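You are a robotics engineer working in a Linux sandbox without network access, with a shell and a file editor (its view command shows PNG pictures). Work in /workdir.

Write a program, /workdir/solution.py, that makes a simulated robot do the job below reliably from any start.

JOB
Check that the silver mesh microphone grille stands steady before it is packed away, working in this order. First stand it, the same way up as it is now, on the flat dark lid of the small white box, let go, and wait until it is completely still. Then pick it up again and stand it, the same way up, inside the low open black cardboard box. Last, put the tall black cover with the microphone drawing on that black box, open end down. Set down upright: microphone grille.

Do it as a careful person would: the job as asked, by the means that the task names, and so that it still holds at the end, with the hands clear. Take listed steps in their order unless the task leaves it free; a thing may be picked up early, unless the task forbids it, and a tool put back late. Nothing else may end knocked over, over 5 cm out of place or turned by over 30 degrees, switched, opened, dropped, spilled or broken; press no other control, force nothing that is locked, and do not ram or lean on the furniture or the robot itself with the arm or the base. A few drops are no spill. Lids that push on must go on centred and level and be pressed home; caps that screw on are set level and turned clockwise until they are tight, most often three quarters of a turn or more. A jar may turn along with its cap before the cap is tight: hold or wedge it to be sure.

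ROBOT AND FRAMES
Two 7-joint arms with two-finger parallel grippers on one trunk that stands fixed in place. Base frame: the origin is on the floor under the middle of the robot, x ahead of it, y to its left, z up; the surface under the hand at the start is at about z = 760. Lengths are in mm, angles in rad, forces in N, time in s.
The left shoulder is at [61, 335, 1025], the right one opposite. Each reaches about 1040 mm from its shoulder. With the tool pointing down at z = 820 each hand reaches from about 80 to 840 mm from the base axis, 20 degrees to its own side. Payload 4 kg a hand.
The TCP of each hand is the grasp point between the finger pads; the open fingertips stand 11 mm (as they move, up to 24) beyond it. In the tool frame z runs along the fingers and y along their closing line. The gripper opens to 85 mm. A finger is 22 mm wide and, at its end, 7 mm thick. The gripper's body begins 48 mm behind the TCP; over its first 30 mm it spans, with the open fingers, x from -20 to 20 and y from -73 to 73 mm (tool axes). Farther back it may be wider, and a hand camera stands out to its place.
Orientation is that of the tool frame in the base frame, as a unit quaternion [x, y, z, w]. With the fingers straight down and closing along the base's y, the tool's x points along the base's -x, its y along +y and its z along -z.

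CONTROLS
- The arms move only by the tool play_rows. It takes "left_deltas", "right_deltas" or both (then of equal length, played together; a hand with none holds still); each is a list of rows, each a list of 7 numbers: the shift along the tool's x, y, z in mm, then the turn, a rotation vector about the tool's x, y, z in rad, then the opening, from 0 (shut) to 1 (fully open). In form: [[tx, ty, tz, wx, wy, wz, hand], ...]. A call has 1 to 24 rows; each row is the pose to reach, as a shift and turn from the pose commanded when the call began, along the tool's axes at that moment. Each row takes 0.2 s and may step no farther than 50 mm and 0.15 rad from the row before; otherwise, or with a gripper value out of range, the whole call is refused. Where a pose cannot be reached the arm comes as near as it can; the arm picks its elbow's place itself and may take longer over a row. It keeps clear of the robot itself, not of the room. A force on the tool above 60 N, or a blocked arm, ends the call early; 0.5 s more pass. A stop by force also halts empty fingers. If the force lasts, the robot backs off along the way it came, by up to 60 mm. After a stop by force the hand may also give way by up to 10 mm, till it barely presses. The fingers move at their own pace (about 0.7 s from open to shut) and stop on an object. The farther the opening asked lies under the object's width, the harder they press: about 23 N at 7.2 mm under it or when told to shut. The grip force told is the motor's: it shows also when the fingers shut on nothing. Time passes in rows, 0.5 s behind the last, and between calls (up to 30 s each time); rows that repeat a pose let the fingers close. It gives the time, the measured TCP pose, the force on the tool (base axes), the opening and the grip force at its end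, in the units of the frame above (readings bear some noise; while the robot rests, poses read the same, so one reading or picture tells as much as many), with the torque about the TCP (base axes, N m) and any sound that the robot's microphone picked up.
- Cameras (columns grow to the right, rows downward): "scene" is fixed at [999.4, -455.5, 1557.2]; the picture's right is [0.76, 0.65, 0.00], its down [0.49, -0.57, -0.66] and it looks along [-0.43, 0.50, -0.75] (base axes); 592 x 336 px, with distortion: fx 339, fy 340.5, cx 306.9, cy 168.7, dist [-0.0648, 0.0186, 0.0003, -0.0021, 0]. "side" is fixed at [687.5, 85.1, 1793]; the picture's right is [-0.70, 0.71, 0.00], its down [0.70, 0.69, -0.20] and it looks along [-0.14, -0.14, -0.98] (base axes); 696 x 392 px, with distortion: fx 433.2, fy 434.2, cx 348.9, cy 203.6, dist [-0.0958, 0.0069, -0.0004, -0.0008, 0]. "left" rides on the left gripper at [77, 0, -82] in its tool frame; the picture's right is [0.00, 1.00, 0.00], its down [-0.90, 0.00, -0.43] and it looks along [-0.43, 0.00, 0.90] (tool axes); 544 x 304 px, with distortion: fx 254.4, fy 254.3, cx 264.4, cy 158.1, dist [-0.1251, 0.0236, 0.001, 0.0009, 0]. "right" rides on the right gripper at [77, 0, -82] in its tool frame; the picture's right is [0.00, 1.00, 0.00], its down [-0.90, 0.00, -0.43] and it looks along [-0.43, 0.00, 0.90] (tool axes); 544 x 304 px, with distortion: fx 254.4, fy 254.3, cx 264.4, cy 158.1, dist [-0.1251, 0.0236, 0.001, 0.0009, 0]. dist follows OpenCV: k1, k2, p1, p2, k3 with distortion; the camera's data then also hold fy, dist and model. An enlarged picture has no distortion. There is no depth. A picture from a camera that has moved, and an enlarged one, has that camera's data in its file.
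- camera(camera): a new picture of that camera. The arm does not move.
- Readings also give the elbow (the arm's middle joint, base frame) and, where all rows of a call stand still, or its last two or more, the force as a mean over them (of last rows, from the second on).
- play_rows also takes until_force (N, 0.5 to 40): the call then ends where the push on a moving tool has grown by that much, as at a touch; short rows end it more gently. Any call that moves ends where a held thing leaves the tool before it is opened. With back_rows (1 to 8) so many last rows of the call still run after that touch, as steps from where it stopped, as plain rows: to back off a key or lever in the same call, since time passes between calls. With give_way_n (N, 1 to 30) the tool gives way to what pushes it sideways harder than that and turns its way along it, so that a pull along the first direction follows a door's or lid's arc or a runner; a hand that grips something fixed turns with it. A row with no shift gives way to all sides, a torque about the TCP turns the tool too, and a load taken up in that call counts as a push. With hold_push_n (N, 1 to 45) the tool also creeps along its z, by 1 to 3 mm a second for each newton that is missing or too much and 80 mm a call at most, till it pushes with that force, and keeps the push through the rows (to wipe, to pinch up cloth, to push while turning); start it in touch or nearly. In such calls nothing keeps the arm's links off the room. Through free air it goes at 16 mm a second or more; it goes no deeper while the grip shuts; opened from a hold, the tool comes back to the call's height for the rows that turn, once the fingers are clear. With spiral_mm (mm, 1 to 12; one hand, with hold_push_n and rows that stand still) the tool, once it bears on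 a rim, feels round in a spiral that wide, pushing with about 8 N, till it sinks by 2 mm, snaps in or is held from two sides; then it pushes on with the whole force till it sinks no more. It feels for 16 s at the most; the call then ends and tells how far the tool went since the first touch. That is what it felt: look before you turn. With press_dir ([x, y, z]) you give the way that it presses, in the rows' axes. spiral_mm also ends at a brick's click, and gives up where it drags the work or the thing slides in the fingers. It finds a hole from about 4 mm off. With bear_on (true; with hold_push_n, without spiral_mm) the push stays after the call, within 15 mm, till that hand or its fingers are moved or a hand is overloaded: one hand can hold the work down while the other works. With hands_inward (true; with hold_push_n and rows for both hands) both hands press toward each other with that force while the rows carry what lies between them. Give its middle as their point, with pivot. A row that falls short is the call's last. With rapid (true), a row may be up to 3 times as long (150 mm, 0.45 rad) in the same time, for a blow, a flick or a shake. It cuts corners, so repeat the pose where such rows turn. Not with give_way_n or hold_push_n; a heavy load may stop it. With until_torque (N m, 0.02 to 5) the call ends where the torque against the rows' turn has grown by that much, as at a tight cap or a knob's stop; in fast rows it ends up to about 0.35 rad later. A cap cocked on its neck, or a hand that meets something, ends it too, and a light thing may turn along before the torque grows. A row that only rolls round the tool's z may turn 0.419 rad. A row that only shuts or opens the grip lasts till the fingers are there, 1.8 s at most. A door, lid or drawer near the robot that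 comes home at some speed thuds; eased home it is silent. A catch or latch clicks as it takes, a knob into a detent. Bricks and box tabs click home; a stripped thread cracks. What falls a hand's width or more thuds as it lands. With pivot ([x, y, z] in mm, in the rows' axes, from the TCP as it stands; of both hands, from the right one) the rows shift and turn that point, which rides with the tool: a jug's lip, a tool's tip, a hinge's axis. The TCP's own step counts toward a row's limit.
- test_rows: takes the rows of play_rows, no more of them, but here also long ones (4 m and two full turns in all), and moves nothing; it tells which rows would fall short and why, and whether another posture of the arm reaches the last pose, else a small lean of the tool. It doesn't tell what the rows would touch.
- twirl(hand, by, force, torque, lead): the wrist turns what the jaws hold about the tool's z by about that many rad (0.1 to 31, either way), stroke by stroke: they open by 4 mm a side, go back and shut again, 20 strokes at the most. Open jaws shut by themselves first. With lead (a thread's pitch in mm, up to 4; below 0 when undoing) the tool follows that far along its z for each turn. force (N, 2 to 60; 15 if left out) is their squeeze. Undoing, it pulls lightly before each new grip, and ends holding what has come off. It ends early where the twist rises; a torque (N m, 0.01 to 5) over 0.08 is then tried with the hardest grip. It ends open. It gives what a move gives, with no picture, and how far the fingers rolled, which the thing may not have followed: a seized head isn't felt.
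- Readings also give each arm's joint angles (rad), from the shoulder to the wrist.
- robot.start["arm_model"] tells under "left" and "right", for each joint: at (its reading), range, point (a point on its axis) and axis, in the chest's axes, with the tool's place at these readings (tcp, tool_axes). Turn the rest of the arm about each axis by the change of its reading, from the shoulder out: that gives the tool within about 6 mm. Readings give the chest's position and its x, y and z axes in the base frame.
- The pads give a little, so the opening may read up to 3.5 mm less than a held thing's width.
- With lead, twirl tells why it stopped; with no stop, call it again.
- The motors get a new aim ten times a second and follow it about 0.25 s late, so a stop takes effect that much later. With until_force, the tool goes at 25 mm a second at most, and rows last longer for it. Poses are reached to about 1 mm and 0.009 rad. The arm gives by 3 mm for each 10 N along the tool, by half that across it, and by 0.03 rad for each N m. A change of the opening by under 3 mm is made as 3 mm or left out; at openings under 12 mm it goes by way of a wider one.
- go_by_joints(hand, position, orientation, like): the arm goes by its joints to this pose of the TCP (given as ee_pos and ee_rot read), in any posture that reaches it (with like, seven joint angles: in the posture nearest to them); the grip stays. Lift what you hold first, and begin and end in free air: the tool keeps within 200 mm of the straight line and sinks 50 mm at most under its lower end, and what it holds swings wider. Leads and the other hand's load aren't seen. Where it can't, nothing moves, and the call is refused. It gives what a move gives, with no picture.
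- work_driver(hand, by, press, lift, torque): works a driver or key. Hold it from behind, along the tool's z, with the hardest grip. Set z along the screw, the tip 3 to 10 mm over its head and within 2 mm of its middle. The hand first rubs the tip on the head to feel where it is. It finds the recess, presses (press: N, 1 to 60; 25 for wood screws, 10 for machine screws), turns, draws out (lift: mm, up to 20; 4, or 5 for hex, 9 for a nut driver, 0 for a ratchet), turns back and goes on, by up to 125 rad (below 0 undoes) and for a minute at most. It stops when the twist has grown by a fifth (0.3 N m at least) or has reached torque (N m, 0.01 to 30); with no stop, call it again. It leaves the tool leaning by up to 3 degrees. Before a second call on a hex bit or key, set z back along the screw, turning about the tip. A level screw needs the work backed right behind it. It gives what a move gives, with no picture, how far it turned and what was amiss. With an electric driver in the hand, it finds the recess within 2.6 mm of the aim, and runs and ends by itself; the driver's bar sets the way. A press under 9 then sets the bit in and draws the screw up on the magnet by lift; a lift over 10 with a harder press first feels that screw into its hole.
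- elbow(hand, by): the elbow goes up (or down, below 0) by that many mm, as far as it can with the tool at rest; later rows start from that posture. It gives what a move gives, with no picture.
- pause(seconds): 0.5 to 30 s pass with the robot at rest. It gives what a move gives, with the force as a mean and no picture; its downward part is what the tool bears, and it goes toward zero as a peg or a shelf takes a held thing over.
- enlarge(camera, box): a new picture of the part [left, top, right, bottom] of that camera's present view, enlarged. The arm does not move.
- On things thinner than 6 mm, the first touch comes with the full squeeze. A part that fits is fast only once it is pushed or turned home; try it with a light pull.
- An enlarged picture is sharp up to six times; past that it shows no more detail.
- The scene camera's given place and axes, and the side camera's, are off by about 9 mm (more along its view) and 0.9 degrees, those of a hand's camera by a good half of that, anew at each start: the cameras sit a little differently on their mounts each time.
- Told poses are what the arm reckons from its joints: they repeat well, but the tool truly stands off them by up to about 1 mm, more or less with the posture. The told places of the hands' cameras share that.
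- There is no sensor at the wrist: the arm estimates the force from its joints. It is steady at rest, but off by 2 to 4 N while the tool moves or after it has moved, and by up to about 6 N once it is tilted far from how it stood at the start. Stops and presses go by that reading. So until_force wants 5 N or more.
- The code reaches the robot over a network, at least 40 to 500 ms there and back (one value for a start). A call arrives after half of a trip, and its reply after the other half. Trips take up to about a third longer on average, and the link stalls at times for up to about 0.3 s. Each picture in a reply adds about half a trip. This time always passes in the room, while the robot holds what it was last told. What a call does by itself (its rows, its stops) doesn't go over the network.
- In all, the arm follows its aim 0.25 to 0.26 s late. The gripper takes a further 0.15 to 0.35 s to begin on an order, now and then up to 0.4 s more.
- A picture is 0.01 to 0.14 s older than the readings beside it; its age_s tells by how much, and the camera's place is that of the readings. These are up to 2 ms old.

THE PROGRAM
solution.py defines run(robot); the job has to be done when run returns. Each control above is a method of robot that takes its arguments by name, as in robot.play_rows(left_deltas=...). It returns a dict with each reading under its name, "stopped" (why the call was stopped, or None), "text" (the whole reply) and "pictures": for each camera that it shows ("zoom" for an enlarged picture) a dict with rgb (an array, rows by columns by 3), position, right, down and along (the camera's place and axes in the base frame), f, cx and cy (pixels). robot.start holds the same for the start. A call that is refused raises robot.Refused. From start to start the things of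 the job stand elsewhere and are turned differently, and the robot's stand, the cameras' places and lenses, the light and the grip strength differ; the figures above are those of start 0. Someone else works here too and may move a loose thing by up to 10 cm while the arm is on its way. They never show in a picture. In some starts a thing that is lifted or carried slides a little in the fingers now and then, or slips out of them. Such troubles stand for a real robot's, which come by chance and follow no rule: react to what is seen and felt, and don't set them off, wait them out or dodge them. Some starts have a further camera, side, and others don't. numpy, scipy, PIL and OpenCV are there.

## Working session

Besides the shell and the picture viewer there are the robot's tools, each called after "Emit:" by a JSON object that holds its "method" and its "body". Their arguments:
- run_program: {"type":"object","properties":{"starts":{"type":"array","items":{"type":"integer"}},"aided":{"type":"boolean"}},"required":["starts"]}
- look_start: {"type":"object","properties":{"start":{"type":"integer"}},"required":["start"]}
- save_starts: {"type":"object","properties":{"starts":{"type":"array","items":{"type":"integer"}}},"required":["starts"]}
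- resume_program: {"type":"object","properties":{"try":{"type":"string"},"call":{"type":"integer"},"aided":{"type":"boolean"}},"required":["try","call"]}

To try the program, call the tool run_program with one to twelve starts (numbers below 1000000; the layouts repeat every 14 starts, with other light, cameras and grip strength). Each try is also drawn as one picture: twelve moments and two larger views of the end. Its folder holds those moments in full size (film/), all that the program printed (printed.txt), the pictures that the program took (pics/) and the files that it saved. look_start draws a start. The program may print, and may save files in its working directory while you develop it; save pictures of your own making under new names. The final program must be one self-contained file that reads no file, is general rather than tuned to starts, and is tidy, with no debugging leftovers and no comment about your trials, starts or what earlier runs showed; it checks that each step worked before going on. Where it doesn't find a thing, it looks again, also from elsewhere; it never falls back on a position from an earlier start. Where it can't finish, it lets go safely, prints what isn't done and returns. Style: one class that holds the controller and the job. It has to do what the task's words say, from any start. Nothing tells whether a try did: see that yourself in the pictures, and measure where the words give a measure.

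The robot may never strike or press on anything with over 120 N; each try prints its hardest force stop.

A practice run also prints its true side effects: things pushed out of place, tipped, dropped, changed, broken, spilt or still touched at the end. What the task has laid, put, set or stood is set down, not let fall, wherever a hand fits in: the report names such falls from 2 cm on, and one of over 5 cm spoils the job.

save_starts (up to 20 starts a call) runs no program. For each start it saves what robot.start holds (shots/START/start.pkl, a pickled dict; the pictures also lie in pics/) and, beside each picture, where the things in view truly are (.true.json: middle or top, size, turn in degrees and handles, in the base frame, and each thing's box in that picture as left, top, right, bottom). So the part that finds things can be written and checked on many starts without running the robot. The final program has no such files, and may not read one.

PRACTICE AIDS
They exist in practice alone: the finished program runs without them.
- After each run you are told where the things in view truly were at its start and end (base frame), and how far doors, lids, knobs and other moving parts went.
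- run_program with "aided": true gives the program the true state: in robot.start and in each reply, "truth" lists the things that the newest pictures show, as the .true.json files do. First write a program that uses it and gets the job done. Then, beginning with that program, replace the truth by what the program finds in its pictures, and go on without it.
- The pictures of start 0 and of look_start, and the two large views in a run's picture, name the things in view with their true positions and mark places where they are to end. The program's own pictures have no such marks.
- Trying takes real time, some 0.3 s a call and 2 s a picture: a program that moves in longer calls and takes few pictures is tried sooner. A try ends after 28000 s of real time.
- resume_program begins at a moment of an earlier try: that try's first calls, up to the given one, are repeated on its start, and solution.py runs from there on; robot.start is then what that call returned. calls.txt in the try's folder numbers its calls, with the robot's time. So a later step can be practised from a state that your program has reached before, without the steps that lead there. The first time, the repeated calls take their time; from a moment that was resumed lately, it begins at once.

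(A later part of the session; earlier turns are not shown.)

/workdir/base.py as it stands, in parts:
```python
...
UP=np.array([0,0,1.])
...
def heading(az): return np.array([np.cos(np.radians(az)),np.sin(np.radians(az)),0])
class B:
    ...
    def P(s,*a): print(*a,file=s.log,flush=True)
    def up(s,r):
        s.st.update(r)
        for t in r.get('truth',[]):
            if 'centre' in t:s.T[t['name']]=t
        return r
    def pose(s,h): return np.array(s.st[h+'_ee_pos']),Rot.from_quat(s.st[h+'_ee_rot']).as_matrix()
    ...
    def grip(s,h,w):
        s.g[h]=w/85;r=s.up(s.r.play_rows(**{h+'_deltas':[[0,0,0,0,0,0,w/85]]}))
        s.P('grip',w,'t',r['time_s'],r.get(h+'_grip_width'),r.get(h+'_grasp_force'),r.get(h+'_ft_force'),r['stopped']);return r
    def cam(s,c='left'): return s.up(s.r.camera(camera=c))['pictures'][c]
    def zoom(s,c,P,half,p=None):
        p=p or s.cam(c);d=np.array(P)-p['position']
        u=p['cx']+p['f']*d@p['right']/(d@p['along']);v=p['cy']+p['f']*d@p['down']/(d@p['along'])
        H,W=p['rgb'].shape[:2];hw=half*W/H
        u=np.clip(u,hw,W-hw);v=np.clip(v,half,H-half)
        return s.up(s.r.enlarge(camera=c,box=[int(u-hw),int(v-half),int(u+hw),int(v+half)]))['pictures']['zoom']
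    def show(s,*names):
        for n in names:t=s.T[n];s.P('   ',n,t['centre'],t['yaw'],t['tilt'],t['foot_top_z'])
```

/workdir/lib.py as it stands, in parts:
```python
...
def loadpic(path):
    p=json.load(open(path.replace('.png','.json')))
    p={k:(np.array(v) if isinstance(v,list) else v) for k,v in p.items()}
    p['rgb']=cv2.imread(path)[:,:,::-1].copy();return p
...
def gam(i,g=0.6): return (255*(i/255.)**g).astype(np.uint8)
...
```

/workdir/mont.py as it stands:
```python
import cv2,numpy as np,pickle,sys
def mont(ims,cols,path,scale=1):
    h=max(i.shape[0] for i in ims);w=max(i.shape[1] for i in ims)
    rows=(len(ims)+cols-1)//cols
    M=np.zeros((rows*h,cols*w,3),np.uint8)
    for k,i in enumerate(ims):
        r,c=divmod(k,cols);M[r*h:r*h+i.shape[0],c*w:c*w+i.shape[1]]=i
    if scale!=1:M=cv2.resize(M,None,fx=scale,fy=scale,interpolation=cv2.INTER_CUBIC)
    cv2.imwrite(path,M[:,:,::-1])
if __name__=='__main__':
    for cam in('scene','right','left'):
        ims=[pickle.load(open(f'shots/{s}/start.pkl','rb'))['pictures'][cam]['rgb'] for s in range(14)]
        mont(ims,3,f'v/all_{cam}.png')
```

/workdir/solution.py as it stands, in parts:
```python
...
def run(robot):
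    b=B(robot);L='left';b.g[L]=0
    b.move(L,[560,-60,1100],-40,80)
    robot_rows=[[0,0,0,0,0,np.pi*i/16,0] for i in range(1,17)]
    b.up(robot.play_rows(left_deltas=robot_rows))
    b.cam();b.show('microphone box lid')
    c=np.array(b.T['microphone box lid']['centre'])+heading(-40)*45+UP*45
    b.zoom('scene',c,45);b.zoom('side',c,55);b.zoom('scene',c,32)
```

View /workdir/v/a.png

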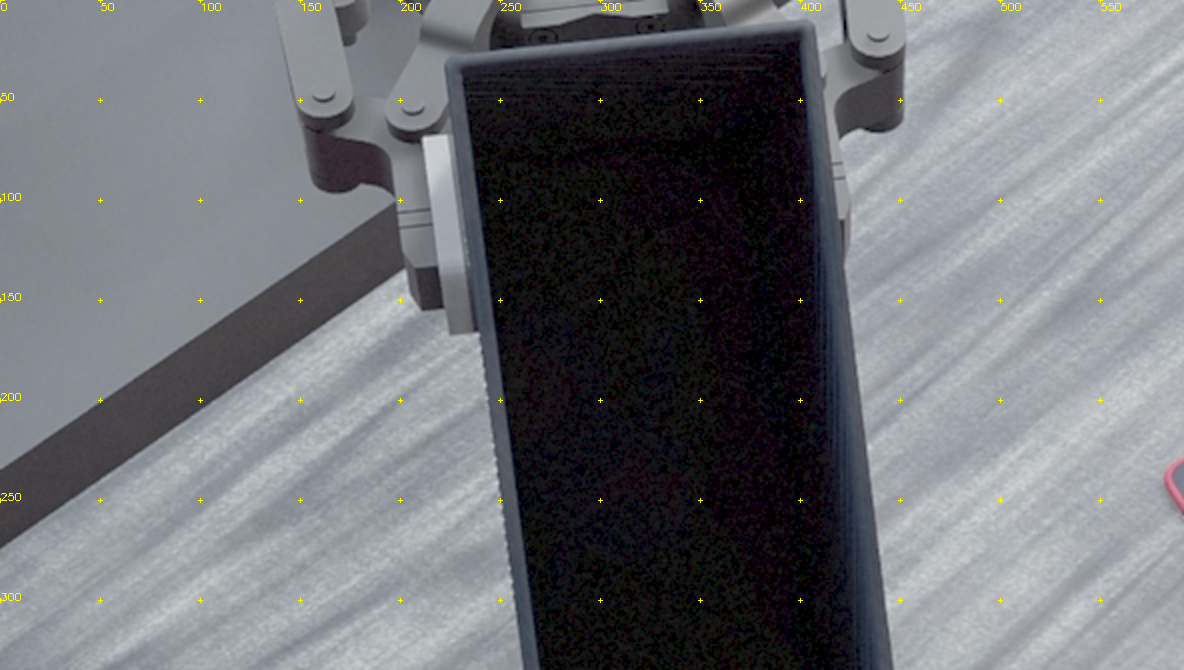

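```bash
cd /workdir
cat >> base.py <<'E'
    def go(s,h,p,R,step=40,g=None,turn=.13,**k):
        if g is not None:s.g[h]=g/85
        p=np.array(p,float);p0,R0=s.pose(h);w=Rot.from_matrix(R0.T@R).as_rotvec()
        n=int(max(1,np.ceil(np.linalg.norm(p-p0)/step),np.ceil(np.linalg.norm(w)/turn)))
        way=[(p0+(p-p0)*f,R0@Rot.from_rotvec(w*f).as_matrix()) for f in np.arange(1,n+1)/n]
        for i in range(0,n,20):
            p0,R0=s.pose(h)
            r=s.up(s.r.play_rows(**{h+'_deltas':[[float(x) for x in (*(R0.T@(a-p0)),*Rot.from_matrix(R0.T@M).as_rotvec(),s.g[h])] for a,M in way[i:i+20]]},**k))
            if r['stopped']:break
        s.rep(h,r,p,R);return r
    def rep(s,h,r,p,R):
        extra=[l for l in r['text'].split('\n') if not l.startswith(('left_','right_','time','chest','truth','stopped')) and 'joints allow' not in l]
        s.P(h[0],r['time_s'],np.round(p),'e',s.pose(h)[0]-p,round(np.degrees(Rot.from_matrix(s.pose(h)[1]@R.T).magnitude()),1),r['stopped'] or '','F',r.get(h+'_ft_force'),'w',r.get(h+'_grip_width'),'q',np.array(r.get(h+'_joint angles')),'el',round(r[h+'_elbow'][2]),extra or '')
    def joints(s,h,p,R,like):
        try:r=s.up(s.r.go_by_joints(hand=h,position=[float(x) for x in p],orientation=Rot.from_matrix(R).as_quat().tolist(),like=like));s.P('J');s.rep(h,r,p,R)
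        except s.r.Refused as e:s.P('REFUSED',e);s.go(h,p,R)
E
cat > aided2.py <<'E'
G,C,W,X='microphone grille','microphone box lid','cable box lid','microphone box'
LIKE=[0.3,0.6,0,1.7,0,0,0]
S=np.array([61,335,1025.])
def strain(p,R):
    w=p-309.5*R[:,2];d=np.linalg.norm(w-S);u=(w-S)/d
    a=(420.8**2-314.4**2+d*d)/(2*d);n=UP-u*u[2];n/=np.linalg.norm(n)
    e=S+a*u+n*np.sqrt(max(0,420.8**2-a*a));bend=np.degrees(np.arccos((w-e)@R[:,2]/np.linalg.norm(w-e)))
    return max(0,d-715)+max(0,340-d)+max(0,bend-100)*3
def run(robot):
    b=B(robot);L='left';A=attitude
    c=lambda n:np.array(b.T[n]['centre'])
    def mark(n,*t):
        b.P('#',n,'tcp',b.pose(L)[0]);b.show(*t)
    b.go('right',[420,-400,1330],A(-200,-45))
    for p,az,t in(([420,150,1090],-110,20),([380,20,1080],-55,35),([330,130,1070],15,30),([600,40,1040],-25,52)):
        b.go(L,p,A(az,t));b.cam()
    t=55;azb=b.T[X]['yaw']+90;x=c(X);x[2]=810;w=c(W);w[2]=811
    b.go(L,w+UP*150-heading(azb)*130,A(azb+15,58));b.cam()
    b.go(L,x+UP*130-heading(azb)*70,A(azb,t));p=b.cam();b.zoom(L,(x+w)/2,85,p)
    b.go(L,[600,40,1020],A(-30,t))
    g=c(G);g[2]=760;best=None
    for az in range(-140,31,10):
        z=A(az,t)[:,2];p=g+24*UP-8.7*z
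        cl=1e9;Rc=Rot.from_euler('z',b.T[C]['yaw'],degrees=True).as_matrix()
        for pt in[(0,y,zz) for zz,w in((20,42),(-20,50),(-50,70),(-80,70),(-120,45),(-170,45)) for y in(-w,0,w)]:
            q=Rc.T@(p+A(az,t)@pt-c(C));cl=min(cl,np.linalg.norm(np.maximum(np.abs(q[:2])-(35.5,61),0)))
        cost=abs(az-azb)+5*(strain(p,A(az,t))+strain(p+UP*170-30*heading(az),A(az,t)))+max(0,40-cl)*10
        if best is None or cost<best[0]:best=cost,az,p
    _,az,p=best;b.P('az',az,_);R=A(az,t)
    b.joints(L,p-30*heading(az)+UP*170,R,LIKE);b.grip(L,70)
    b.cam();mark('hover',G)
    g=c(G);g[2]=760;p=g+24*UP-8.7*R[:,2]
    b.go(L,p-20*heading(az)+UP*70,R);b.zoom(L,g+UP*40,60);mark('near',G)
    g=c(G);g[2]=760;p=g+24*UP-8.7*R[:,2]
    b.go(L,p,R,step=20);b.cam();mark('at',G)
    b.grip(L,0);b.zoom(L,g+UP*45,80);mark('shut',G)
    b.go(L,p+UP*30,R,step=15);b.cam();mark('up30',G)
    if b.st['left_grip_width']<20:return
    b.go(L,p+UP*150,R);b.cam();mark('up150',G)
    if b.st['left_grip_width']<20:return
    w=c(W);w[2]=811;R=A(azb,t);p=w+24*UP-8.7*R[:,2]
    b.go(L,p+UP*100-heading(azb)*60,R);b.cam();mark('over',G,W)
    if b.st['left_grip_width']<20:return
    w=c(W);w[2]=811;p=w+24*UP-8.7*R[:,2]
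    b.go(L,p+UP*20,R);b.zoom(L,w+UP*65,80);mark('over20',G,W)
    p=b.pose(L)[0]+w+27.5*UP-c(G)
    b.go(L,p,R,step=8);b.grip(L,66)
    b.go(L,p+UP*70-heading(azb)*30,R,step=20);b.r.pause(seconds=2);b.zoom(L,w+UP*45,60);mark('stood',G,W)
    g=c(G);g[2]=811
    off=UP*47.5+heading(azb)*1-R@[-11,0,23.7]
    b.go(L,g+off+UP*10,R,step=20,g=48);b.go(L,g+off,R,step=20);b.grip(L,0);b.zoom(L,g+UP*55,70);mark('collar',G)
    b.go(L,g+off+UP*10,R,step=10);b.cam();mark('up',G,X)
    if b.st['left_grip_width']<20:return
    x=c(X)-heading(azb)*15;x[2]=764
    b.go(L,x+off+UP*57,R,step=20);b.zoom(L,x+UP*105,70);mark('overbox',G,X)
    if b.st['left_grip_width']<20:return
    b.go(L,x+off+UP*10,R,step=15);b.cam();mark('in',G,X)
    p=b.pose(L)[0]+x+27.5*UP-c(G)
    b.go(L,p,R,step=10);b.cam();mark('down',G,X);b.grip(L,38);b.cam();mark('open',G,X)
    b.go(L,p+UP*20,R,step=10)
    x=c(X);x[2]=810
    b.go(L,x+UP*120-heading(azb)*70,R,step=20,g=85);b.zoom(L,x,75);mark('boxed',G,X)
    b.go(L,[600,30,1020],R);b.cam()
    k=c(C);k[2]=886;off=lambda az:-heading(az)*60+A(az,t)[:,2]*26
    a0=(b.T[C]['yaw']+90+180)%180-180
    opts=[(strain(k+off(a),A(a,t))+strain(k+off(a)+UP*100,A(a,t)),abs(a-azb),a) for a in(a0,a0+180)];b.P(opts)
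    az=min(opts)[2];R=A(az,t)
    b.joints(L,k+off(az)+UP*110-heading(az)*20,R,LIKE);b.cam();mark('cover',C)
    k=c(C);k[2]=886;az+=(b.T[C]['yaw']+90-az+90)%180-90;R=A(az,t)
    b.go(L,k+off(az)+UP*45,R);b.cam();mark('cover45',C)
    if np.linalg.norm((c(C)-k)[:2])>4:return
    b.go(L,k+off(az),R,step=15);b.cam();mark('cover0',C);b.grip(L,0);b.cam();mark('shut',C)
    b.go(L,k+off(az)+UP*20,R,step=10);b.cam();mark('up20',C)
    if b.st['left_grip_width']<20:return
    b.go(L,k+off(az)+UP*110,R);b.cam();mark('up110',C)
    if b.st['left_grip_width']<20:return
    x=c(X);x[2]=810
    b.go(L,x+UP*170-heading(azb)*190-heading(azb+90)*30,A(azb-28,t),step=30);p=b.cam();b.zoom(L,x,60,p);mark('peek',C,X)
    if b.st['left_grip_width']<20:return
    x=c(X);x[2]=810;azb=b.T[X]['yaw']+90;R=A(azb,t)
    b.go(L,x+UP*170-heading(azb)*150,R,step=30)
    b.go(L,x+UP*146+off(azb),R,step=30);b.cam();mark('hover',C,X)
    if b.st['left_grip_width']<20:return
    Fb=Rot.from_euler('z',azb,degrees=True).as_matrix()
    p0,R0=b.pose(L);hold=R0.T@Fb;org=R0.T@(c(C)-63*UP-p0)
    corner=np.array([-56,-31,0.])
    def put(shift,lean,**k):
        M=Fb@Rot.from_rotvec(np.radians([5*lean,-3*lean,0])).as_matrix()
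        o=x+Fb@(corner+shift)-M@corner;Rt=M@hold.T
        r=b.go(L,o-Rt@org,Rt,**k);b.cam();mark(str(shift),C,X);return r
    put([-2.5,-2.5,6],1,step=10)
    put([-2.5,-2.5,-3],1,step=3)
    put([1.5,1.5,-3],1,step=1.5)
    put([1,1,-4],0,step=1.5,turn=.015)
    r=put([0,0,-25],0,step=4,until_force=6)
    if not r['stopped']:put([0,0,-50],0,step=4,until_force=6)
    b.grip(L,85)
    b.go(L,b.pose(L)[0]+UP*70-heading(azb)*50,R);b.cam();mark('end',C,X)
E
cat base.py aided2.py > solution.py
```

```text
(no output)
```

Emit:
{"method": "run_program", "body": {"starts": [1,2,4,8], "aided": true}}

```text
start 1: the program ran to its end; ended at 34 s after 29 calls; force stops 0; side effects: none; picture: runs/006_start1/film.png
truly, at the start (base frame, mm): microphone grille middle [332.0, 6.0, 787.0], turned 163.0 degrees; cable box lid middle [868.0, -138.0, 807.0], turned -112.0 degrees; microphone box top [893.0, -45.0, 764.0], turned -115.0 degrees; microphone box lid middle [488.0, -244.0, 823.0], turned -22.0 degrees; microphone box middle [893.0, -45.0, 785.0], turned -115.0 degrees; top c piano key middle [662.0, -4.0, 783.0], turned to -0.0 degrees (shut 0.0, open 4.0); high b piano key middle [671.0, 13.0, 783.0], turned to -0.0 degrees (shut 0.0, open 4.0); high a piano key middle [681.0, 33.0, 783.0], turned to -0.0 degrees (shut 0.0, open 4.0); high g piano key middle [693.0, 50.0, 783.0], turned to -0.0 degrees (shut 0.0, open 4.0); high a sharp piano key middle [697.0, 8.0, 787.0], turned to -0.0 degrees (shut 0.0, open 4.0); high f piano key middle [709.0, 64.0, 783.0], turned to -0.0 degrees (shut 0.0, open 4.0); high g sharp piano key middle [710.0, 25.0, 787.0], turned to -0.0 degrees (shut 0.0, open 4.0); high e piano key middle [720.0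, 79.0, 783.0], turned to -0.0 degrees (shut 0.0, open 4.0); high f sharp piano key middle [722.0, 41.0, 787.0], turned to -0.0 degrees (shut 0.0, open 4.0); high d piano key middle [730.0, 99.0, 783.0], turned to -0.0 degrees (shut 0.0, open 4.0); music keyboard cord middle [621.0, -137.0, 768.0]
truly, at the end (base frame, mm): microphone grille middle [332.0, 6.0, 787.0], turned 163.0 degrees; cable box lid middle [868.0, -138.0, 807.0], turned -112.0 degrees; microphone box top [893.0, -45.0, 764.0], turned -115.0 degrees; microphone box lid middle [488.0, -244.0, 823.0], turned -22.0 degrees; microphone box middle [893.0, -45.0, 785.0], turned -115.0 degrees; music keyboard cord middle [621.0, -137.0, 768.0]; top c piano key middle [662.0, -4.0, 783.0], turned to -0.0 degrees (shut 0.0, open 4.0); high b piano key middle [671.0, 13.0, 783.0], turned to -0.0 degrees (shut 0.0, open 4.0); high a piano key middle [681.0, 33.0, 783.0], turned to -0.0 degrees (shut 0.0, open 4.0); high a sharp piano key middle [697.0, 8.0, 787.0], turned to -0.0 degrees (shut 0.0, open 4.0); high g piano key middle [693.0, 50.0, 783.0], turned to -0.0 degrees (shut 0.0, open 4.0); high g sharp piano key middle [710.0, 25.0, 787.0], turned to -0.0 degrees (shut 0.0, open 4.0); high f piano key middle [709.0, 64.0, 783.0], turned to -0.0 degrees (shut 0.0, open 4.0); earphone case lid middle [430.0, 400.0, 779.0], turned to -0.0 degrees (shut 0.0, open 120.0)
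truly, parts that move: top c piano key turns from 0 (shut) to 4 (open) degrees: -0 at the start, -0 to -0 on the way, -0 at the end; high b piano key turns from 0 (shut) to 4 (open) degrees: -0 at the start, -0 to -0 on the way, -0 at the end; high a piano key turns from 0 (shut) to 4 (open) degrees: -0 at the start, -0 to -0 on the way, -0 at the end; high g piano key turns from 0 (shut) to 4 (open) degrees: -0 at the start, -0 to -0 on the way, -0 at the end; high a sharp piano key turns from 0 (shut) to 4 (open) degrees: -0 at the start, -0 to -0 on the way, -0 at the end; high f piano key turns from 0 (shut) to 4 (open) degrees: -0 at the start, -0 to -0 on the way, -0 at the end; high g sharp piano key turns from 0 (shut) to 4 (open) degrees: -0 at the start, -0 to -0 on the way, -0 at the end; high e piano key turns from 0 (shut) to 4 (open) degrees: -0 at the start, -0 to -0 on the way, -0 at the end

start 2: the program ran to its end; ended at 107 s after 94 calls; force stops 0; side effects: mic box lid broken; picture: runs/006_start2/film.png
truly, at the start (base frame, mm): microphone grille middle [247.0, 193.0, 787.0], turned 7.0 degrees; cable box lid middle [868.0, -88.0, 807.0], turned -112.0 degrees; microphone box top [893.0, 5.0, 764.0], turned -115.0 degrees; microphone box lid middle [496.0, -96.0, 823.0], turned 71.0 degrees; microphone box middle [893.0, 5.0, 785.0], turned -115.0 degrees; music keyboard cord middle [621.0, -87.0, 768.0]; top c piano key middle [662.0, 46.0, 783.0], turned to -0.0 degrees (shut 0.0, open 4.0); high b piano key middle [671.0, 63.0, 783.0], turned to -0.0 degrees (shut 0.0, open 4.0); high a sharp piano key middle [697.0, 58.0, 787.0], turned to -0.0 degrees (shut 0.0, open 4.0); high a piano key middle [681.0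, 83.0, 783.0], turned to -0.0 degrees (shut 0.0, open 4.0); high g sharp piano key middle [710.0, 75.0, 787.0], turned to -0.0 degrees (shut 0.0, open 4.0); high g piano key middle [693.0, 100.0, 783.0], turned to -0.0 degrees (shut 0.0, open 4.0); sticky note middle [834.0, 301.0, 1002.0], turned -112.0 degrees; high f sharp piano key middle [722.0, 91.0, 787.0], turned to -0.0 degrees (shut 0.0, open 4.0); high f piano key middle [709.0, 114.0, 783.0], turned to -0.0 degrees (shut 0.0, open 4.0)
truly, at the end (base frame, mm): microphone grille middle [887.0, 26.0, 792.0], turned 118.0 degrees; cable box lid middle [860.0, -104.0, 807.0], turned -111.0 degrees; microphone box top [902.0, 23.0, 764.0], turned -115.0 degrees; microphone box lid middle [873.0, -32.0, 836.0], turned 69.0 degrees; microphone box middle [902.0, 23.0, 785.0], turned -115.0 degrees; remote mute button middle [947.0, 70.0, 921.0], slid to -0.0 (shut 0.0, open 1.0); remote control middle [949.0, 74.0, 915.0], turned -116.0 degrees; rack power switch middle [919.0, 121.0, 837.0], turned to 11.0 degrees (shut -11.0, open 11.0); jack adapter middle [891.0, 151.0, 807.0], turned -115.0 degrees; wooden palm rest middle [773.0, 31.0, 770.0], turned -124.0 degrees; high f sharp piano key middle [722.0, 91.0, 787.0], turned to -0.0 degrees (shut 0.0, open 4.0); high d sharp piano key middle [746.0, 124.0, 787.0], turned to -0.0 degrees (shut 0.0, open 4.0); high g sharp piano key middle [710.0, 75.0, 787.0], turned to -0.0 degrees (shut 0.0, open 4.0); high c sharp piano key middle [758.0, 141.0, 787.0], turned to -0.0 degrees (shut 0.0, open 4.0); high a sharp piano key middle [697.0, 58.0, 787.0], turned to -0.0 degrees (shut 0.0, open 4.0); high f piano key middle [709.0, 114.0, 783.0], turned to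 -0.0 degrees (shut 0.0, open 4.0)
truly, parts that move: top c piano key turns from 0 (shut) to 4 (open) degrees: -0 at the start, -0 to -0 on the way, -0 at the end; high b piano key turns from 0 (shut) to 4 (open) degrees: -0 at the start, -0 to -0 on the way, -0 at the end; high a sharp piano key turns from 0 (shut) to 4 (open) degrees: -0 at the start, -0 to -0 on the way, -0 at the end; high a piano key turns from 0 (shut) to 4 (open) degrees: -0 at the start, -0 to -0 on the way, -0 at the end; high g sharp piano key turns from 0 (shut) to 4 (open) degrees: -0 at the start, -0 to -0 on the way, -0 at the end; high g piano key turns from 0 (shut) to 4 (open) degrees: -0 at the start, -0 to -0 on the way, -0 at the end; high f sharp piano key turns from 0 (shut) to 4 (open) degrees: -0 at the start, -0 to -0 on the way, -0 at the end; high f piano key turns from 0 (shut) to 4 (open) degrees: -0 at the start, -0 to -0 on the way, -0 at the end

start 4: the program ran to its end; ended at 33 s after 29 calls; force stops 0; side effects: none; picture: runs/006_start4/film.png
truly, at the start (base frame, mm): microphone grille middle [356.0, 57.0, 787.0], turned -65.0 degrees; cable box lid middle [918.0, -138.0, 807.0], turned -112.0 degrees; microphone box top [943.0, -45.0, 764.0], turned -115.0 degrees; microphone box lid middle [543.0, -155.0, 823.0], turned 66.0 degrees; microphone box middle [943.0, -45.0, 785.0], turned -115.0 degrees; music keyboard cord middle [671.0, -137.0, 768.0]; earphone case lid middle [480.0, 400.0, 779.0], turned to -0.0 degrees (shut 0.0, open 120.0); earphone case middle [480.0, 400.0, 766.0], turned -90.0 degrees
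truly, at the end (base frame, mm): microphone grille middle [356.0, 57.0, 787.0], turned -65.0 degrees; cable box lid middle [918.0, -138.0, 807.0], turned -112.0 degrees; microphone box top [943.0, -45.0, 764.0], turned -115.0 degrees; microphone box lid middle [543.0, -155.0, 823.0], turned 66.0 degrees; microphone box middle [943.0, -45.0, 785.0], turned -115.0 degrees; earphone case lid middle [480.0, 400.0, 779.0], turned to -0.0 degrees (shut 0.0, open 120.0); top c piano key middle [712.0, -4.0, 783.0], turned to -0.0 degrees (shut 0.0, open 4.0); earphone case middle [480.0, 400.0, 766.0], turned -90.0 degrees; music keyboard cord middle [671.0, -137.0, 768.0]; high b piano key middle [721.0, 13.0, 783.0], turned to -0.0 degrees (shut 0.0, open 4.0); high a piano key middle [731.0, 33.0, 783.0], turned to -0.0 degrees (shut 0.0, open 4.0); high g piano key middle [743.0, 50.0, 783.0], turned to -0.0 degrees (shut 0.0, open 4.0); high a sharp piano key middle [747.0, 8.0, 787.0], turned to -0.0 degrees (shut 0.0, open 4.0)
truly, parts that move: earphone case lid turns from 0 (shut) to 120 (open) degrees: -0 at the start, -0 to -0 on the way, -0 at the end; top c piano key turns from 0 (shut) to 4 (open) degrees: -0 at the start, -0 to -0 on the way, -0 at the end; high b piano key turns from 0 (shut) to 4 (open) degrees: -0 at the start, -0 to -0 on the way, -0 at the end; high a piano key turns from 0 (shut) to 4 (open) degrees: -0 at the start, -0 to -0 on the way, -0 at the end; high g piano key turns from 0 (shut) to 4 (open) degrees: -0 at the start, -0 to -0 on the way, -0 at the end; high a sharp piano key turns from 0 (shut) to 4 (open) degrees: -0 at the start, -0 to -0 on the way, -0 at the end; high g sharp piano key turns from 0 (shut) to 4 (open) degrees: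 -0 at the start, -0 to -0 on the way, -0 at the end; high f piano key turns from 0 (shut) to 4 (open) degrees: -0 at the start, -0 to -0 on the way, -0 at the end

start 8: the program ran to its end; ended at 146 s after 95 calls; force stops 0; side effects: mic box lid broken; picture: runs/006_start8/film.png
truly, at the start (base frame, mm): microphone grille middle [427.0, 273.0, 787.0], turned 162.0 degrees; cable box lid middle [918.0, -38.0, 807.0], turned -112.0 degrees; microphone box top [943.0, 55.0, 764.0], turned -115.0 degrees; microphone box lid middle [550.0, 43.0, 823.0], turned 99.0 degrees; microphone box middle [943.0, 55.0, 785.0], turned -115.0 degrees; music keyboard cord middle [671.0, -37.0, 768.0]
truly, at the end (base frame, mm): microphone grille middle [933.0, 60.0, 791.0], turned -137.0 degrees; cable box lid middle [918.0, -38.0, 807.0], turned -112.0 degrees; microphone box top [946.0, 55.0, 764.0], turned -115.0 degrees; microphone box lid middle [944.0, 56.0, 873.0], turned 66.0 degrees; microphone box middle [946.0, 55.0, 785.0], turned -115.0 degrees; remote mute button middle [997.0, 120.0, 921.0], slid to -0.0 (shut 0.0, open 1.0); remote control middle [999.0, 124.0, 915.0], turned -116.0 degrees; rack power switch middle [969.0, 171.0, 837.0], turned to 11.0 degrees (shut -11.0, open 11.0); jack adapter middle [941.0, 201.0, 807.0], turned -115.0 degrees; wooden palm rest middle [823.0, 81.0, 770.0], turned -124.0 degrees; high f sharp piano key middle [772.0, 141.0, 787.0], turned to -0.0 degrees (shut 0.0, open 4.0); high d sharp piano key middle [796.0, 174.0, 787.0], turned to -0.0 degrees (shut 0.0, open 4.0); high g sharp piano key middle [760.0, 125.0, 787.0], turned to -0.0 degrees (shut 0.0, open 4.0); high c sharp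 piano key middle [808.0, 191.0, 787.0], turned to -0.0 degrees (shut 0.0, open 4.0); high a sharp piano key middle [747.0, 108.0, 787.0], turned to -0.0 degrees (shut 0.0, open 4.0); high f piano key middle [759.0, 164.0, 783.0], turned to -0.0 degrees (shut 0.0, open 4.0)
truly, parts that move: top c piano key turns from 0 (shut) to 4 (open) degrees: -0 at the start, -0 to -0 on the way, -0 at the end; high b piano key turns from 0 (shut) to 4 (open) degrees: -0 at the start, -0 to -0 on the way, -0 at the end; high a piano key turns from 0 (shut) to 4 (open) degrees: -0 at the start, -0 to -0 on the way, -0 at the end; high g piano key turns from 0 (shut) to 4 (open) degrees: -0 at the start, -0 to -0 on the way, -0 at the end; high a sharp piano key turns from 0 (shut) to 4 (open) degrees: -0 at the start, -0 to -0 on the way, -0 at the end; high g sharp piano key turns from 0 (shut) to 4 (open) degrees: -0 at the start, -0 to -0 on the way, -0 at the end; high f sharp piano key turns from 0 (shut) to 4 (open) degrees: -0 at the start, -0 to -0 on the way, -0 at the end; high f piano key turns from 0 (shut) to 4 (open) degrees: -0 at the start, -0 to -0 on the way, -0 at the end
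```

```bash
cd /workdir; f(){ sed -e "s/microphone //; s/ F \[[^]]*\]//; s/  */ /g" $1 | cut -c1-230; }; f runs/006_start1/log.txt | tail -n 16; echo; f runs/006_start4/log.txt | tail -n 8; echo; f runs/006_start8/log.txt | sed -n '/^# cover0/,$p' | grep -v '^#'; echo;  f runs/006_start2/log.txt | sed -n '/^# cover0/,$p' | grep -v '^#'
```

```text
l 27.5 [295. -0. 959.] e [-0.2 -1.1 -0.8] 0.7 w 85.1 q [-1.4 -2.1 -0.2 2. -1.3 2. -0.1] el 824 
grip 70 t 28.7 70.3 0.0 [1.4, -0.6, 2.5] None
# hover tcp [295.6 -1.4 958.4]
 grille [332.0, 6.0, 787.0] 163.0 0 [760.0, 815.0]
l 29.5 [305. 1. 859.] e [-7.3 -2.1 74.5] 0.4 w 70.3 q [-1.4 -2.1 -0.2 2.1 -1.4 2. -0.1] el 803 ["left hand out of reach, approached as far as the arm can: row 1 (row 1: the arm would meet the robot's body; short by 8.0 mm and 0.0 
# near tcp [298. -0.8 933.5]
 grille [332.0, 6.0, 787.0] 163.0 0 [760.0, 815.0]
l 30.5 [325. 5. 789.] e [-26.8 -5.6 143.6] 0.4 w 70.3 q [-1.4 -2.1 -0.2 2.1 -1.4 2. -0.1] el 802 ["left hand out of reach, approached as far as the arm can: row 1 (row 1: the arm would meet the robot's body; short by 17.0 mm and 0
# at tcp [298.2 -0.8 932.6]
 grille [332.0, 6.0, 787.0] 163.0 0 [760.0, 815.0]
grip 0 t 32.7 0.0 21.2 [-0.3, -1.4, 3.4] None
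# shut tcp [298.2 -0.8 932.5]
 grille [332.0, 6.0, 787.0] 163.0 0 [760.0, 815.0]
l 33.6 [325. 5. 819.] e [-26.8 -5.6 113.5] 0.4 w 0.0 q [-1.4 -2.1 -0.2 2.1 -1.4 2. -0.1] el 802 ["left hand out of reach, approached as far as the arm can: row 1 (row 1: the arm would meet the robot's body; short by 15.0 mm and 0.
# up30 tcp [298.2 -0.8 932.5]
 grille [332.0, 6.0, 787.0] 163.0 0 [760.0, 815.0]

# at tcp [323.7 44.6 926.4]
 grille [356.0, 57.0, 787.0] -65.0 0 [760.0, 815.0]
grip 0 t 32.2 0.0 22.6 [-0.7, -1.1, 2.7] None
# shut tcp [323.7 44.7 926.4]
 grille [356.0, 57.0, 787.0] -65.0 0 [760.0, 815.0]
l 33.2 [349. 55. 819.] e [-25.6 -9.9 107.4] 0.4 w 0.0 q [-1.4 -2.1 -0.3 2.1 -1.3 1.9 -0.2] el 807 ["left hand out of reach, approached as far as the arm can: row 1 (row 1: the arm would meet the robot's body; short by 14.0 mm and 
# up30 tcp [323.7 44.7 926.4]
 grille [356.0, 57.0, 787.0] -65.0 0 [760.0, 815.0]

 box lid [550.0, 43.0, 823.0] 99.0 0 [760.0, 886.0]
grip 0 t 113.7 56.7 43.1 [0.4, -1.3, -1.0] stopped in row 1 (left hand): the held thing left the tool; the commanded pose is now the measured one
 box lid [555.0, 44.0, 823.0] 99.0 0 [760.0, 886.0]
l 115.8 [512. 37. 891.] e [ 0.5 -0. -0.2] 0.2 w 52.5 q [ 0.7 0.7 -0.5 2. -1.4 -1.1 0.5] el 1340 
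 box lid [556.0, 44.0, 842.0] 100.0 0 [779.0, 906.0]
l 118.1 [512. 37. 981.] e [-0.9 -0.1 0.6] 0.3 w 52.5 q [ 0.7 0.5 -0.5 2. -1.6 -1.1 0.8] el 1391 
 box lid [555.0, 44.0, 933.0] 100.0 0 [869.0, 996.0]
l 121.7 [758. 108. 980.] e [ 0.1 -2.1 -0.1] 0.8 w 52.5 q [-0.4 0.9 -0.9 1.4 -0.2 0.4 1.1] el 1280 
 box lid [786.0, 72.0, 932.0] 37.0 0 [869.0, 996.0]
 box [943.0, 55.0, 785.0] -115.0 0 [760.0, 810.0]
l 125.1 [807. 118. 980.] e [0.3 0.9 0. ] 0.2 w 52.5 q [-0. 0.7 -0.4 1.5 -0.4 0. 0.7] el 1334 
l 127.0 [908. 71. 941.] e [-0. 0.4 -0.1] 0.2 w 52.5 q [ 0.2 1. -0.1 1. -0.4 0.2 0.6] el 1253 
 box lid [949.0, 54.0, 893.0] 66.0 1 [829.0, 957.0]
 box [943.0, 55.0, 785.0] -115.0 0 [760.0, 810.0]
l 129.4 [889. 65. 930.] e [0.9 0.5 0.4] 0.2 w 52.5 q [ 0.2 1. -0.2 1.2 -0.4 -0. 0.7] el 1262 
 box lid [934.0, 50.0, 884.0] 66.0 6 [815.0, 953.0]
 box [943.0, 55.0, 785.0] -115.0 0 [760.0, 810.0]
l 131.9 [889. 65. 921.] e [0. 0. 2.9] 0.1 w 52.5 q [ 0.2 1. -0.2 1.2 -0.4 -0. 0.7] el 1259 
 box lid [934.0, 50.0, 878.0] 66.0 6 [808.0, 948.0]
 box [943.0, 55.0, 785.0] -115.0 0 [760.0, 810.0]
l 134.7 [894. 67. 921.] e [-1.2 -1.4 2.5] 0.4 w 52.5 q [ 0.2 1. -0.2 1.2 -0.4 -0. 0.7] el 1256 
 box lid [938.0, 50.0, 877.0] 66.0 6 [808.0, 947.0]
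 box [946.0, 55.0, 785.0] -115.0 0 [760.0, 810.0]
l 138.4 [903. 73. 917.] e [ 0.4 -1.1 3.5] 0.4 w 52.5 q [ 0.2 1. -0.2 1.1 -0.4 0.1 0.6] el 1246 
 box lid [944.0, 54.0, 873.0] 66.0 0 [809.0, 936.0]
 box [946.0, 55.0, 785.0] -115.0 0 [760.0, 810.0]
l 141.0 [902. 73. 896.] e [ 2.2 0.5 24.9] 0.5 stopped in row 4 (left hand): the force on the tool changed by as much as was asked; the commanded pose now lies on the row's line, as far along as the tool got w 52.5 q [ 0.2 1. -0.2 
 box lid [944.0, 56.0, 873.0] 66.0 0 [810.0, 936.0]
 box [946.0, 55.0, 785.0] -115.0 0 [760.0, 810.0]
grip 85 t 143.5 85.3 0.1 [3.9, -0.8, 0.5] None
l 145.3 [858. 95. 989.] e [0.7 0.4 1.2] 0.3 w 85.3 q [ 0.1 0.8 -0.2 1.2 -0.4 0.2 0.6] el 1311 
 box lid [944.0, 56.0, 873.0] 66.0 0 [810.0, 936.0]
 box [946.0, 55.0, 785.0] -115.0 0 [760.0, 810.0]

 box lid [496.0, -96.0, 823.0] 71.0 0 [760.0, 886.0]
grip 0 t 83.6 63.1 26.7 [-1.1, 0.5, 3.0] None
 box lid [499.0, -97.0, 823.0] 71.0 0 [760.0, 886.0]
l 84.9 [459. -83. 891.] e [ 0.1 -0. -1.4] 0.2 w 62.9 q [ 0.5 0.9 -0.9 2.1 -1.1 -1.3 0.7] el 1302 
 box lid [497.0, -97.0, 840.0] 71.0 0 [777.0, 903.0]
l 86.4 [459. -83. 981.] e [-0. 0.2 0.1] 0.2 w 62.9 q [ 0.4 0.7 -1. 2. -1.3 -1.1 1. ] el 1362 
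 box lid [498.0, -97.0, 932.0] 71.0 0 [869.0, 995.0]
l 89.3 [708. 58. 980.] e [-0.1 0.1 -0.9] 0.3 w 62.9 q [-0.3 0.8 -0.8 1.6 -0.6 0.2 1.4] el 1318 
 box lid [732.0, 25.0, 930.0] 37.0 0 [866.0, 994.0]
 box [893.0, 5.0, 785.0] -115.0 0 [760.0, 810.0]
l 91.3 [757. 68. 980.] e [-0.5 -0.7 0.1] 0.3 w 62.9 q [ 0. 0.7 -0.5 1.6 -1. -0.2 1.3] el 1349 
l 93.5 [858. 21. 941.] e [0.6 1.8 0. ] 0.3 w 62.9 q [ 0.4 0.9 0.1 1.2 -1.1 0.1 1.1] el 1281 
 box lid [895.0, 6.0, 892.0] 65.0 0 [828.0, 955.0]
 box [893.0, 5.0, 785.0] -115.0 0 [760.0, 810.0]
l 95.8 [844. 15. 931.] e [ 0.6 -1.5 1. ] 0.4 w 62.9 q [ 0.2 0.9 -0.3 1.3 -1. -0.2 1.3] el 1274 
 box lid [885.0, -2.0, 885.0] 65.0 6 [816.0, 954.0]
 box [893.0, 5.0, 785.0] -115.0 0 [760.0, 810.0]
l 97.6 [844. 15. 922.] e [-0.4 1.3 -0.4] 0.4 w 62.9 q [ 0.2 1. -0.4 1.3 -0.9 -0.2 1.3] el 1269 
 box lid [883.0, 0.0, 875.0] 65.0 5 [806.0, 944.0]
 box [893.0, 5.0, 785.0] -115.0 0 [760.0, 810.0]
l 99.3 [849. 16. 922.] e [-0.2 -1.1 0.1] 0.3 w 62.9 q [ 0.2 1. -0.4 1.3 -0.9 -0.2 1.3] el 1266 
 box lid [890.0, 1.0, 875.0] 65.0 6 [806.0, 945.0]
 box [896.0, 7.0, 785.0] -115.0 0 [760.0, 810.0]
l 101.9 [858. 23. 918.] e [-0.1 -0.6 4.1] 0.5 w 62.9 q [ 0.3 0.9 -0. 1.2 -1.2 0.1 1.2] el 1272 
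 box lid [894.0, 4.0, 873.0] 65.0 0 [809.0, 936.0]
 box [896.0, 7.0, 785.0] -115.0 0 [760.0, 810.0]
l 103.6 [856. 22. 897.] e [ 1.5 -0.6 25.1] 0.8 stopped in row 4 (left hand): the force on the tool changed by as much as was asked; the commanded pose now lies on the row's line, as far along as the tool got w 62.9 q [ 0.3 0.9 -0.
 box lid [895.0, 4.0, 873.0] 65.0 0 [809.0, 936.0]
 box [896.0, 7.0, 785.0] -115.0 0 [760.0, 810.0]
grip 85 t 105.2 85.2 0.1 [0.0, -0.7, 0.1] None
l 106.4 [812. 44. 991.] e [ 0.1 1. -0.5] 0.4 w 85.2 q [ 0.3 0.7 0. 1.4 -1.1 0.1 1.2] el 1334 
 box lid [873.0, -32.0, 836.0] 69.0 52 [766.0, 906.0]
 box [902.0, 23.0, 785.0] -115.0 0 [760.0, 810.0]
```

```bash
cd /workdir
ls runs/006_start8/pics/*.png | tail -n 17 | xargs -n1 basename | tr '\n' ' '; python3 -c "
from lib import *
f=sorted(glob.glob('runs/006_start8/pics/*.png'))
def lab(x):
    i=gam(loadpic(x)['rgb'],.6)[:304,:544].copy();cv2.putText(i,x.split('/')[-1][:3],(3,15),0,.5,(255,255,0),1);return i
mont([lab(f[k]) for k in (-13,-12,-9,-8,-5,-1)],3,'v/a.png',1)"; grep -n "8[0-4]\.. s" runs/006_start2/calls.txt
```

```text
076_zoom.png 078_left.png 082_left.png 084_left.png 087_left.png 089_left.png 091_left.png 094_left.png 096_left.png 097_zoom.png 101_left.png 103_left.png 106_left.png 108_left.png 110_left.png 113_left.png 116_left.png 67:67 80.0 s camera
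68:68 81.5 s play_rows
69:69 81.6 s camera
70:70 83.6 s play_rows
71:71 83.8 s camera
72:72 84.9 s play_rows
```

View /workdir/v/a.png

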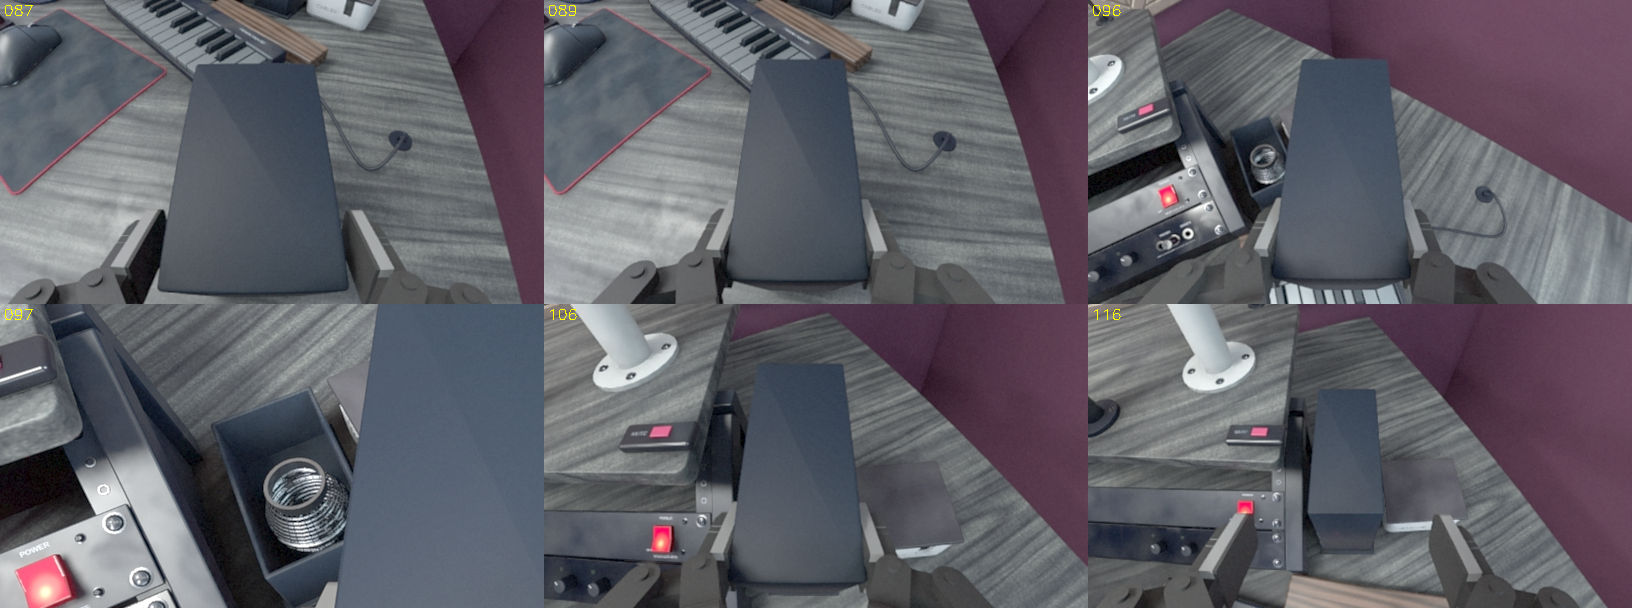

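```bash
cd /workdir
cat base.py > solution.py; cat >> solution.py <<'E'
def run(robot):
    b=B(robot);L='left';C='microphone box lid'
    p,R=b.pose(L)
    for w in (72,71,70,69.5,69,68.5,68,67):
        b.grip(L,w);r=b.up(robot.pause(seconds=1));b.P('   ',r['left_grip_width'],r['left_grasp_force'])
        b.up(robot.enlarge(camera=L,box=[40,40,500,300]))
        b.go(L,p+UP*8,R,step=10);b.cam();b.show(C)
        b.go(L,p,R,step=10)
        b.grip(L,77)
E
```

```text
(no output)
```

Emit:
{"method": "resume_program", "body": {"try": "006_start2", "call": 69, "aided": true}}

```text
start 2: the program ran to its end; ended at 131 s after 56 calls; force stops 0; side effects: none; picture: runs/007_start2/film.png
truly, at the start (base frame, mm): microphone grille middle [247.0, 193.0, 787.0], turned 7.0 degrees; cable box lid middle [868.0, -88.0, 807.0], turned -112.0 degrees; microphone box top [893.0, 5.0, 764.0], turned -115.0 degrees; microphone box lid middle [496.0, -96.0, 823.0], turned 71.0 degrees; microphone box middle [893.0, 5.0, 785.0], turned -115.0 degrees; music keyboard cord middle [621.0, -87.0, 768.0]; top c piano key middle [662.0, 46.0, 783.0], turned to -0.0 degrees (shut 0.0, open 4.0); high b piano key middle [671.0, 63.0, 783.0], turned to -0.0 degrees (shut 0.0, open 4.0); high a sharp piano key middle [697.0, 58.0, 787.0], turned to -0.0 degrees (shut 0.0, open 4.0); high a piano key middle [681.0, 83.0, 783.0], turned to -0.0 degrees (shut 0.0, open 4.0); high g sharp piano key middle [710.0, 75.0, 787.0], turned to -0.0 degrees (shut 0.0, open 4.0); high g piano key middle [693.0, 100.0, 783.0], turned to -0.0 degrees (shut 0.0, open 4.0); sticky note middle [834.0, 301.0, 1002.0], turned -112.0 degrees; high f sharp piano key middle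 [722.0, 91.0, 787.0], turned to -0.0 degrees (shut 0.0, open 4.0); high f piano key middle [709.0, 114.0, 783.0], turned to -0.0 degrees (shut 0.0, open 4.0)
truly, at the end (base frame, mm): microphone grille middle [880.0, 10.0, 791.0], turned 116.0 degrees; cable box lid middle [868.0, -88.0, 807.0], turned -112.0 degrees; microphone box top [893.0, 5.0, 764.0], turned -115.0 degrees; microphone box lid middle [498.0, -97.0, 823.0], turned 71.0 degrees; microphone box middle [893.0, 5.0, 785.0], turned -115.0 degrees; music keyboard cord middle [621.0, -87.0, 768.0]; top c piano key middle [662.0, 46.0, 783.0], turned to -0.0 degrees (shut 0.0, open 4.0); high b piano key middle [671.0, 63.0, 783.0], turned to -0.0 degrees (shut 0.0, open 4.0); high a sharp piano key middle [697.0, 58.0, 787.0], turned to -0.0 degrees (shut 0.0, open 4.0); high a piano key middle [681.0, 83.0, 783.0], turned to -0.0 degrees (shut 0.0, open 4.0); high g sharp piano key middle [710.0, 75.0, 787.0], turned to -0.0 degrees (shut 0.0, open 4.0); high g piano key middle [693.0, 100.0, 783.0], turned to -0.0 degrees (shut 0.0, open 4.0); high f sharp piano key middle [722.0, 91.0, 787.0], turned to -0.0 degrees (shut 0.0, open 4.0); high f piano key middle [709.0, 114.0, 783.0], turned to -0.0 degrees (shut 0.0, open 4.0); high e piano key middle [720.0, 129.0, 783.0], turned to -0.0 degrees (shut 0.0, open 4.0); wooden palm rest middle [773.0, 31.0, 770.0], turned -124.0 degrees
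truly, parts that move: top c piano key turns from 0 (shut) to 4 (open) degrees: -0 at the start, -0 to -0 on the way, -0 at the end; high b piano key turns from 0 (shut) to 4 (open) degrees: -0 at the start, -0 to -0 on the way, -0 at the end; high a sharp piano key turns from 0 (shut) to 4 (open) degrees: -0 at the start, -0 to -0 on the way, -0 at the end; high a piano key turns from 0 (shut) to 4 (open) degrees: -0 at the start, -0 to -0 on the way, -0 at the end; high g sharp piano key turns from 0 (shut) to 4 (open) degrees: -0 at the start, -0 to -0 on the way, -0 at the end; high g piano key turns from 0 (shut) to 4 (open) degrees: -0 at the start, -0 to -0 on the way, -0 at the end; high f sharp piano key turns from 0 (shut) to 4 (open) degrees: -0 at the start, -0 to -0 on the way, -0 at the end; high f piano key turns from 0 (shut) to 4 (open) degrees: -0 at the start, -0 to -0 on the way, -0 at the end
```

```bash
cd /workdir; grep -v "^l\|grip 77" runs/007_start2/log.txt | cut -c1-100
```

```text
grip 72 t 82.9 72.5 0.0 [-0.2, 0.9, 1.5] None
    72.5 0.0
    microphone box lid [496.0, -96.0, 823.0] 71.0 0 [760.0, 886.0]
grip 71 t 89.0 71.3 0.2 [-0.8, 0.6, 1.2] None
    71.3 0.2
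    microphone box lid [496.0, -96.0, 823.0] 71.0 0 [760.0, 886.0]
grip 70 t 95.2 70.8 1.2 [-0.3, 0.2, 0.9] None
    70.8 1.4
    microphone box lid [494.0, -95.0, 828.0] 71.0 5 [760.0, 896.0]
grip 69.5 t 101.3 70.8 2.0 [-0.2, 0.0, 0.8] None
    70.8 1.9
    microphone box lid [495.0, -94.0, 830.0] 71.0 3 [764.0, 896.0]
grip 69 t 107.3 70.3 2.5 [1.2, 0.3, 0.9] None
    70.3 2.4
    microphone box lid [497.0, -96.0, 831.0] 71.0 0 [768.0, 894.0]
grip 68.5 t 113.4 70.3 5.4 [0.4, 0.8, 1.6] None
    70.3 5.1
    microphone box lid [497.0, -96.0, 830.0] 70.0 0 [767.0, 894.0]
grip 68 t 119.6 70.3 6.1 [-0.4, 0.9, 1.6] None
    70.3 5.6
    microphone box lid [497.0, -96.0, 829.0] 71.0 1 [766.0, 893.0]
grip 67 t 125.6 70.1 8.8 [0.0, 1.7, 2.0] None
    70.1 8.3
    microphone box lid [497.0, -97.0, 828.0] 71.0 0 [765.0, 892.0]
```

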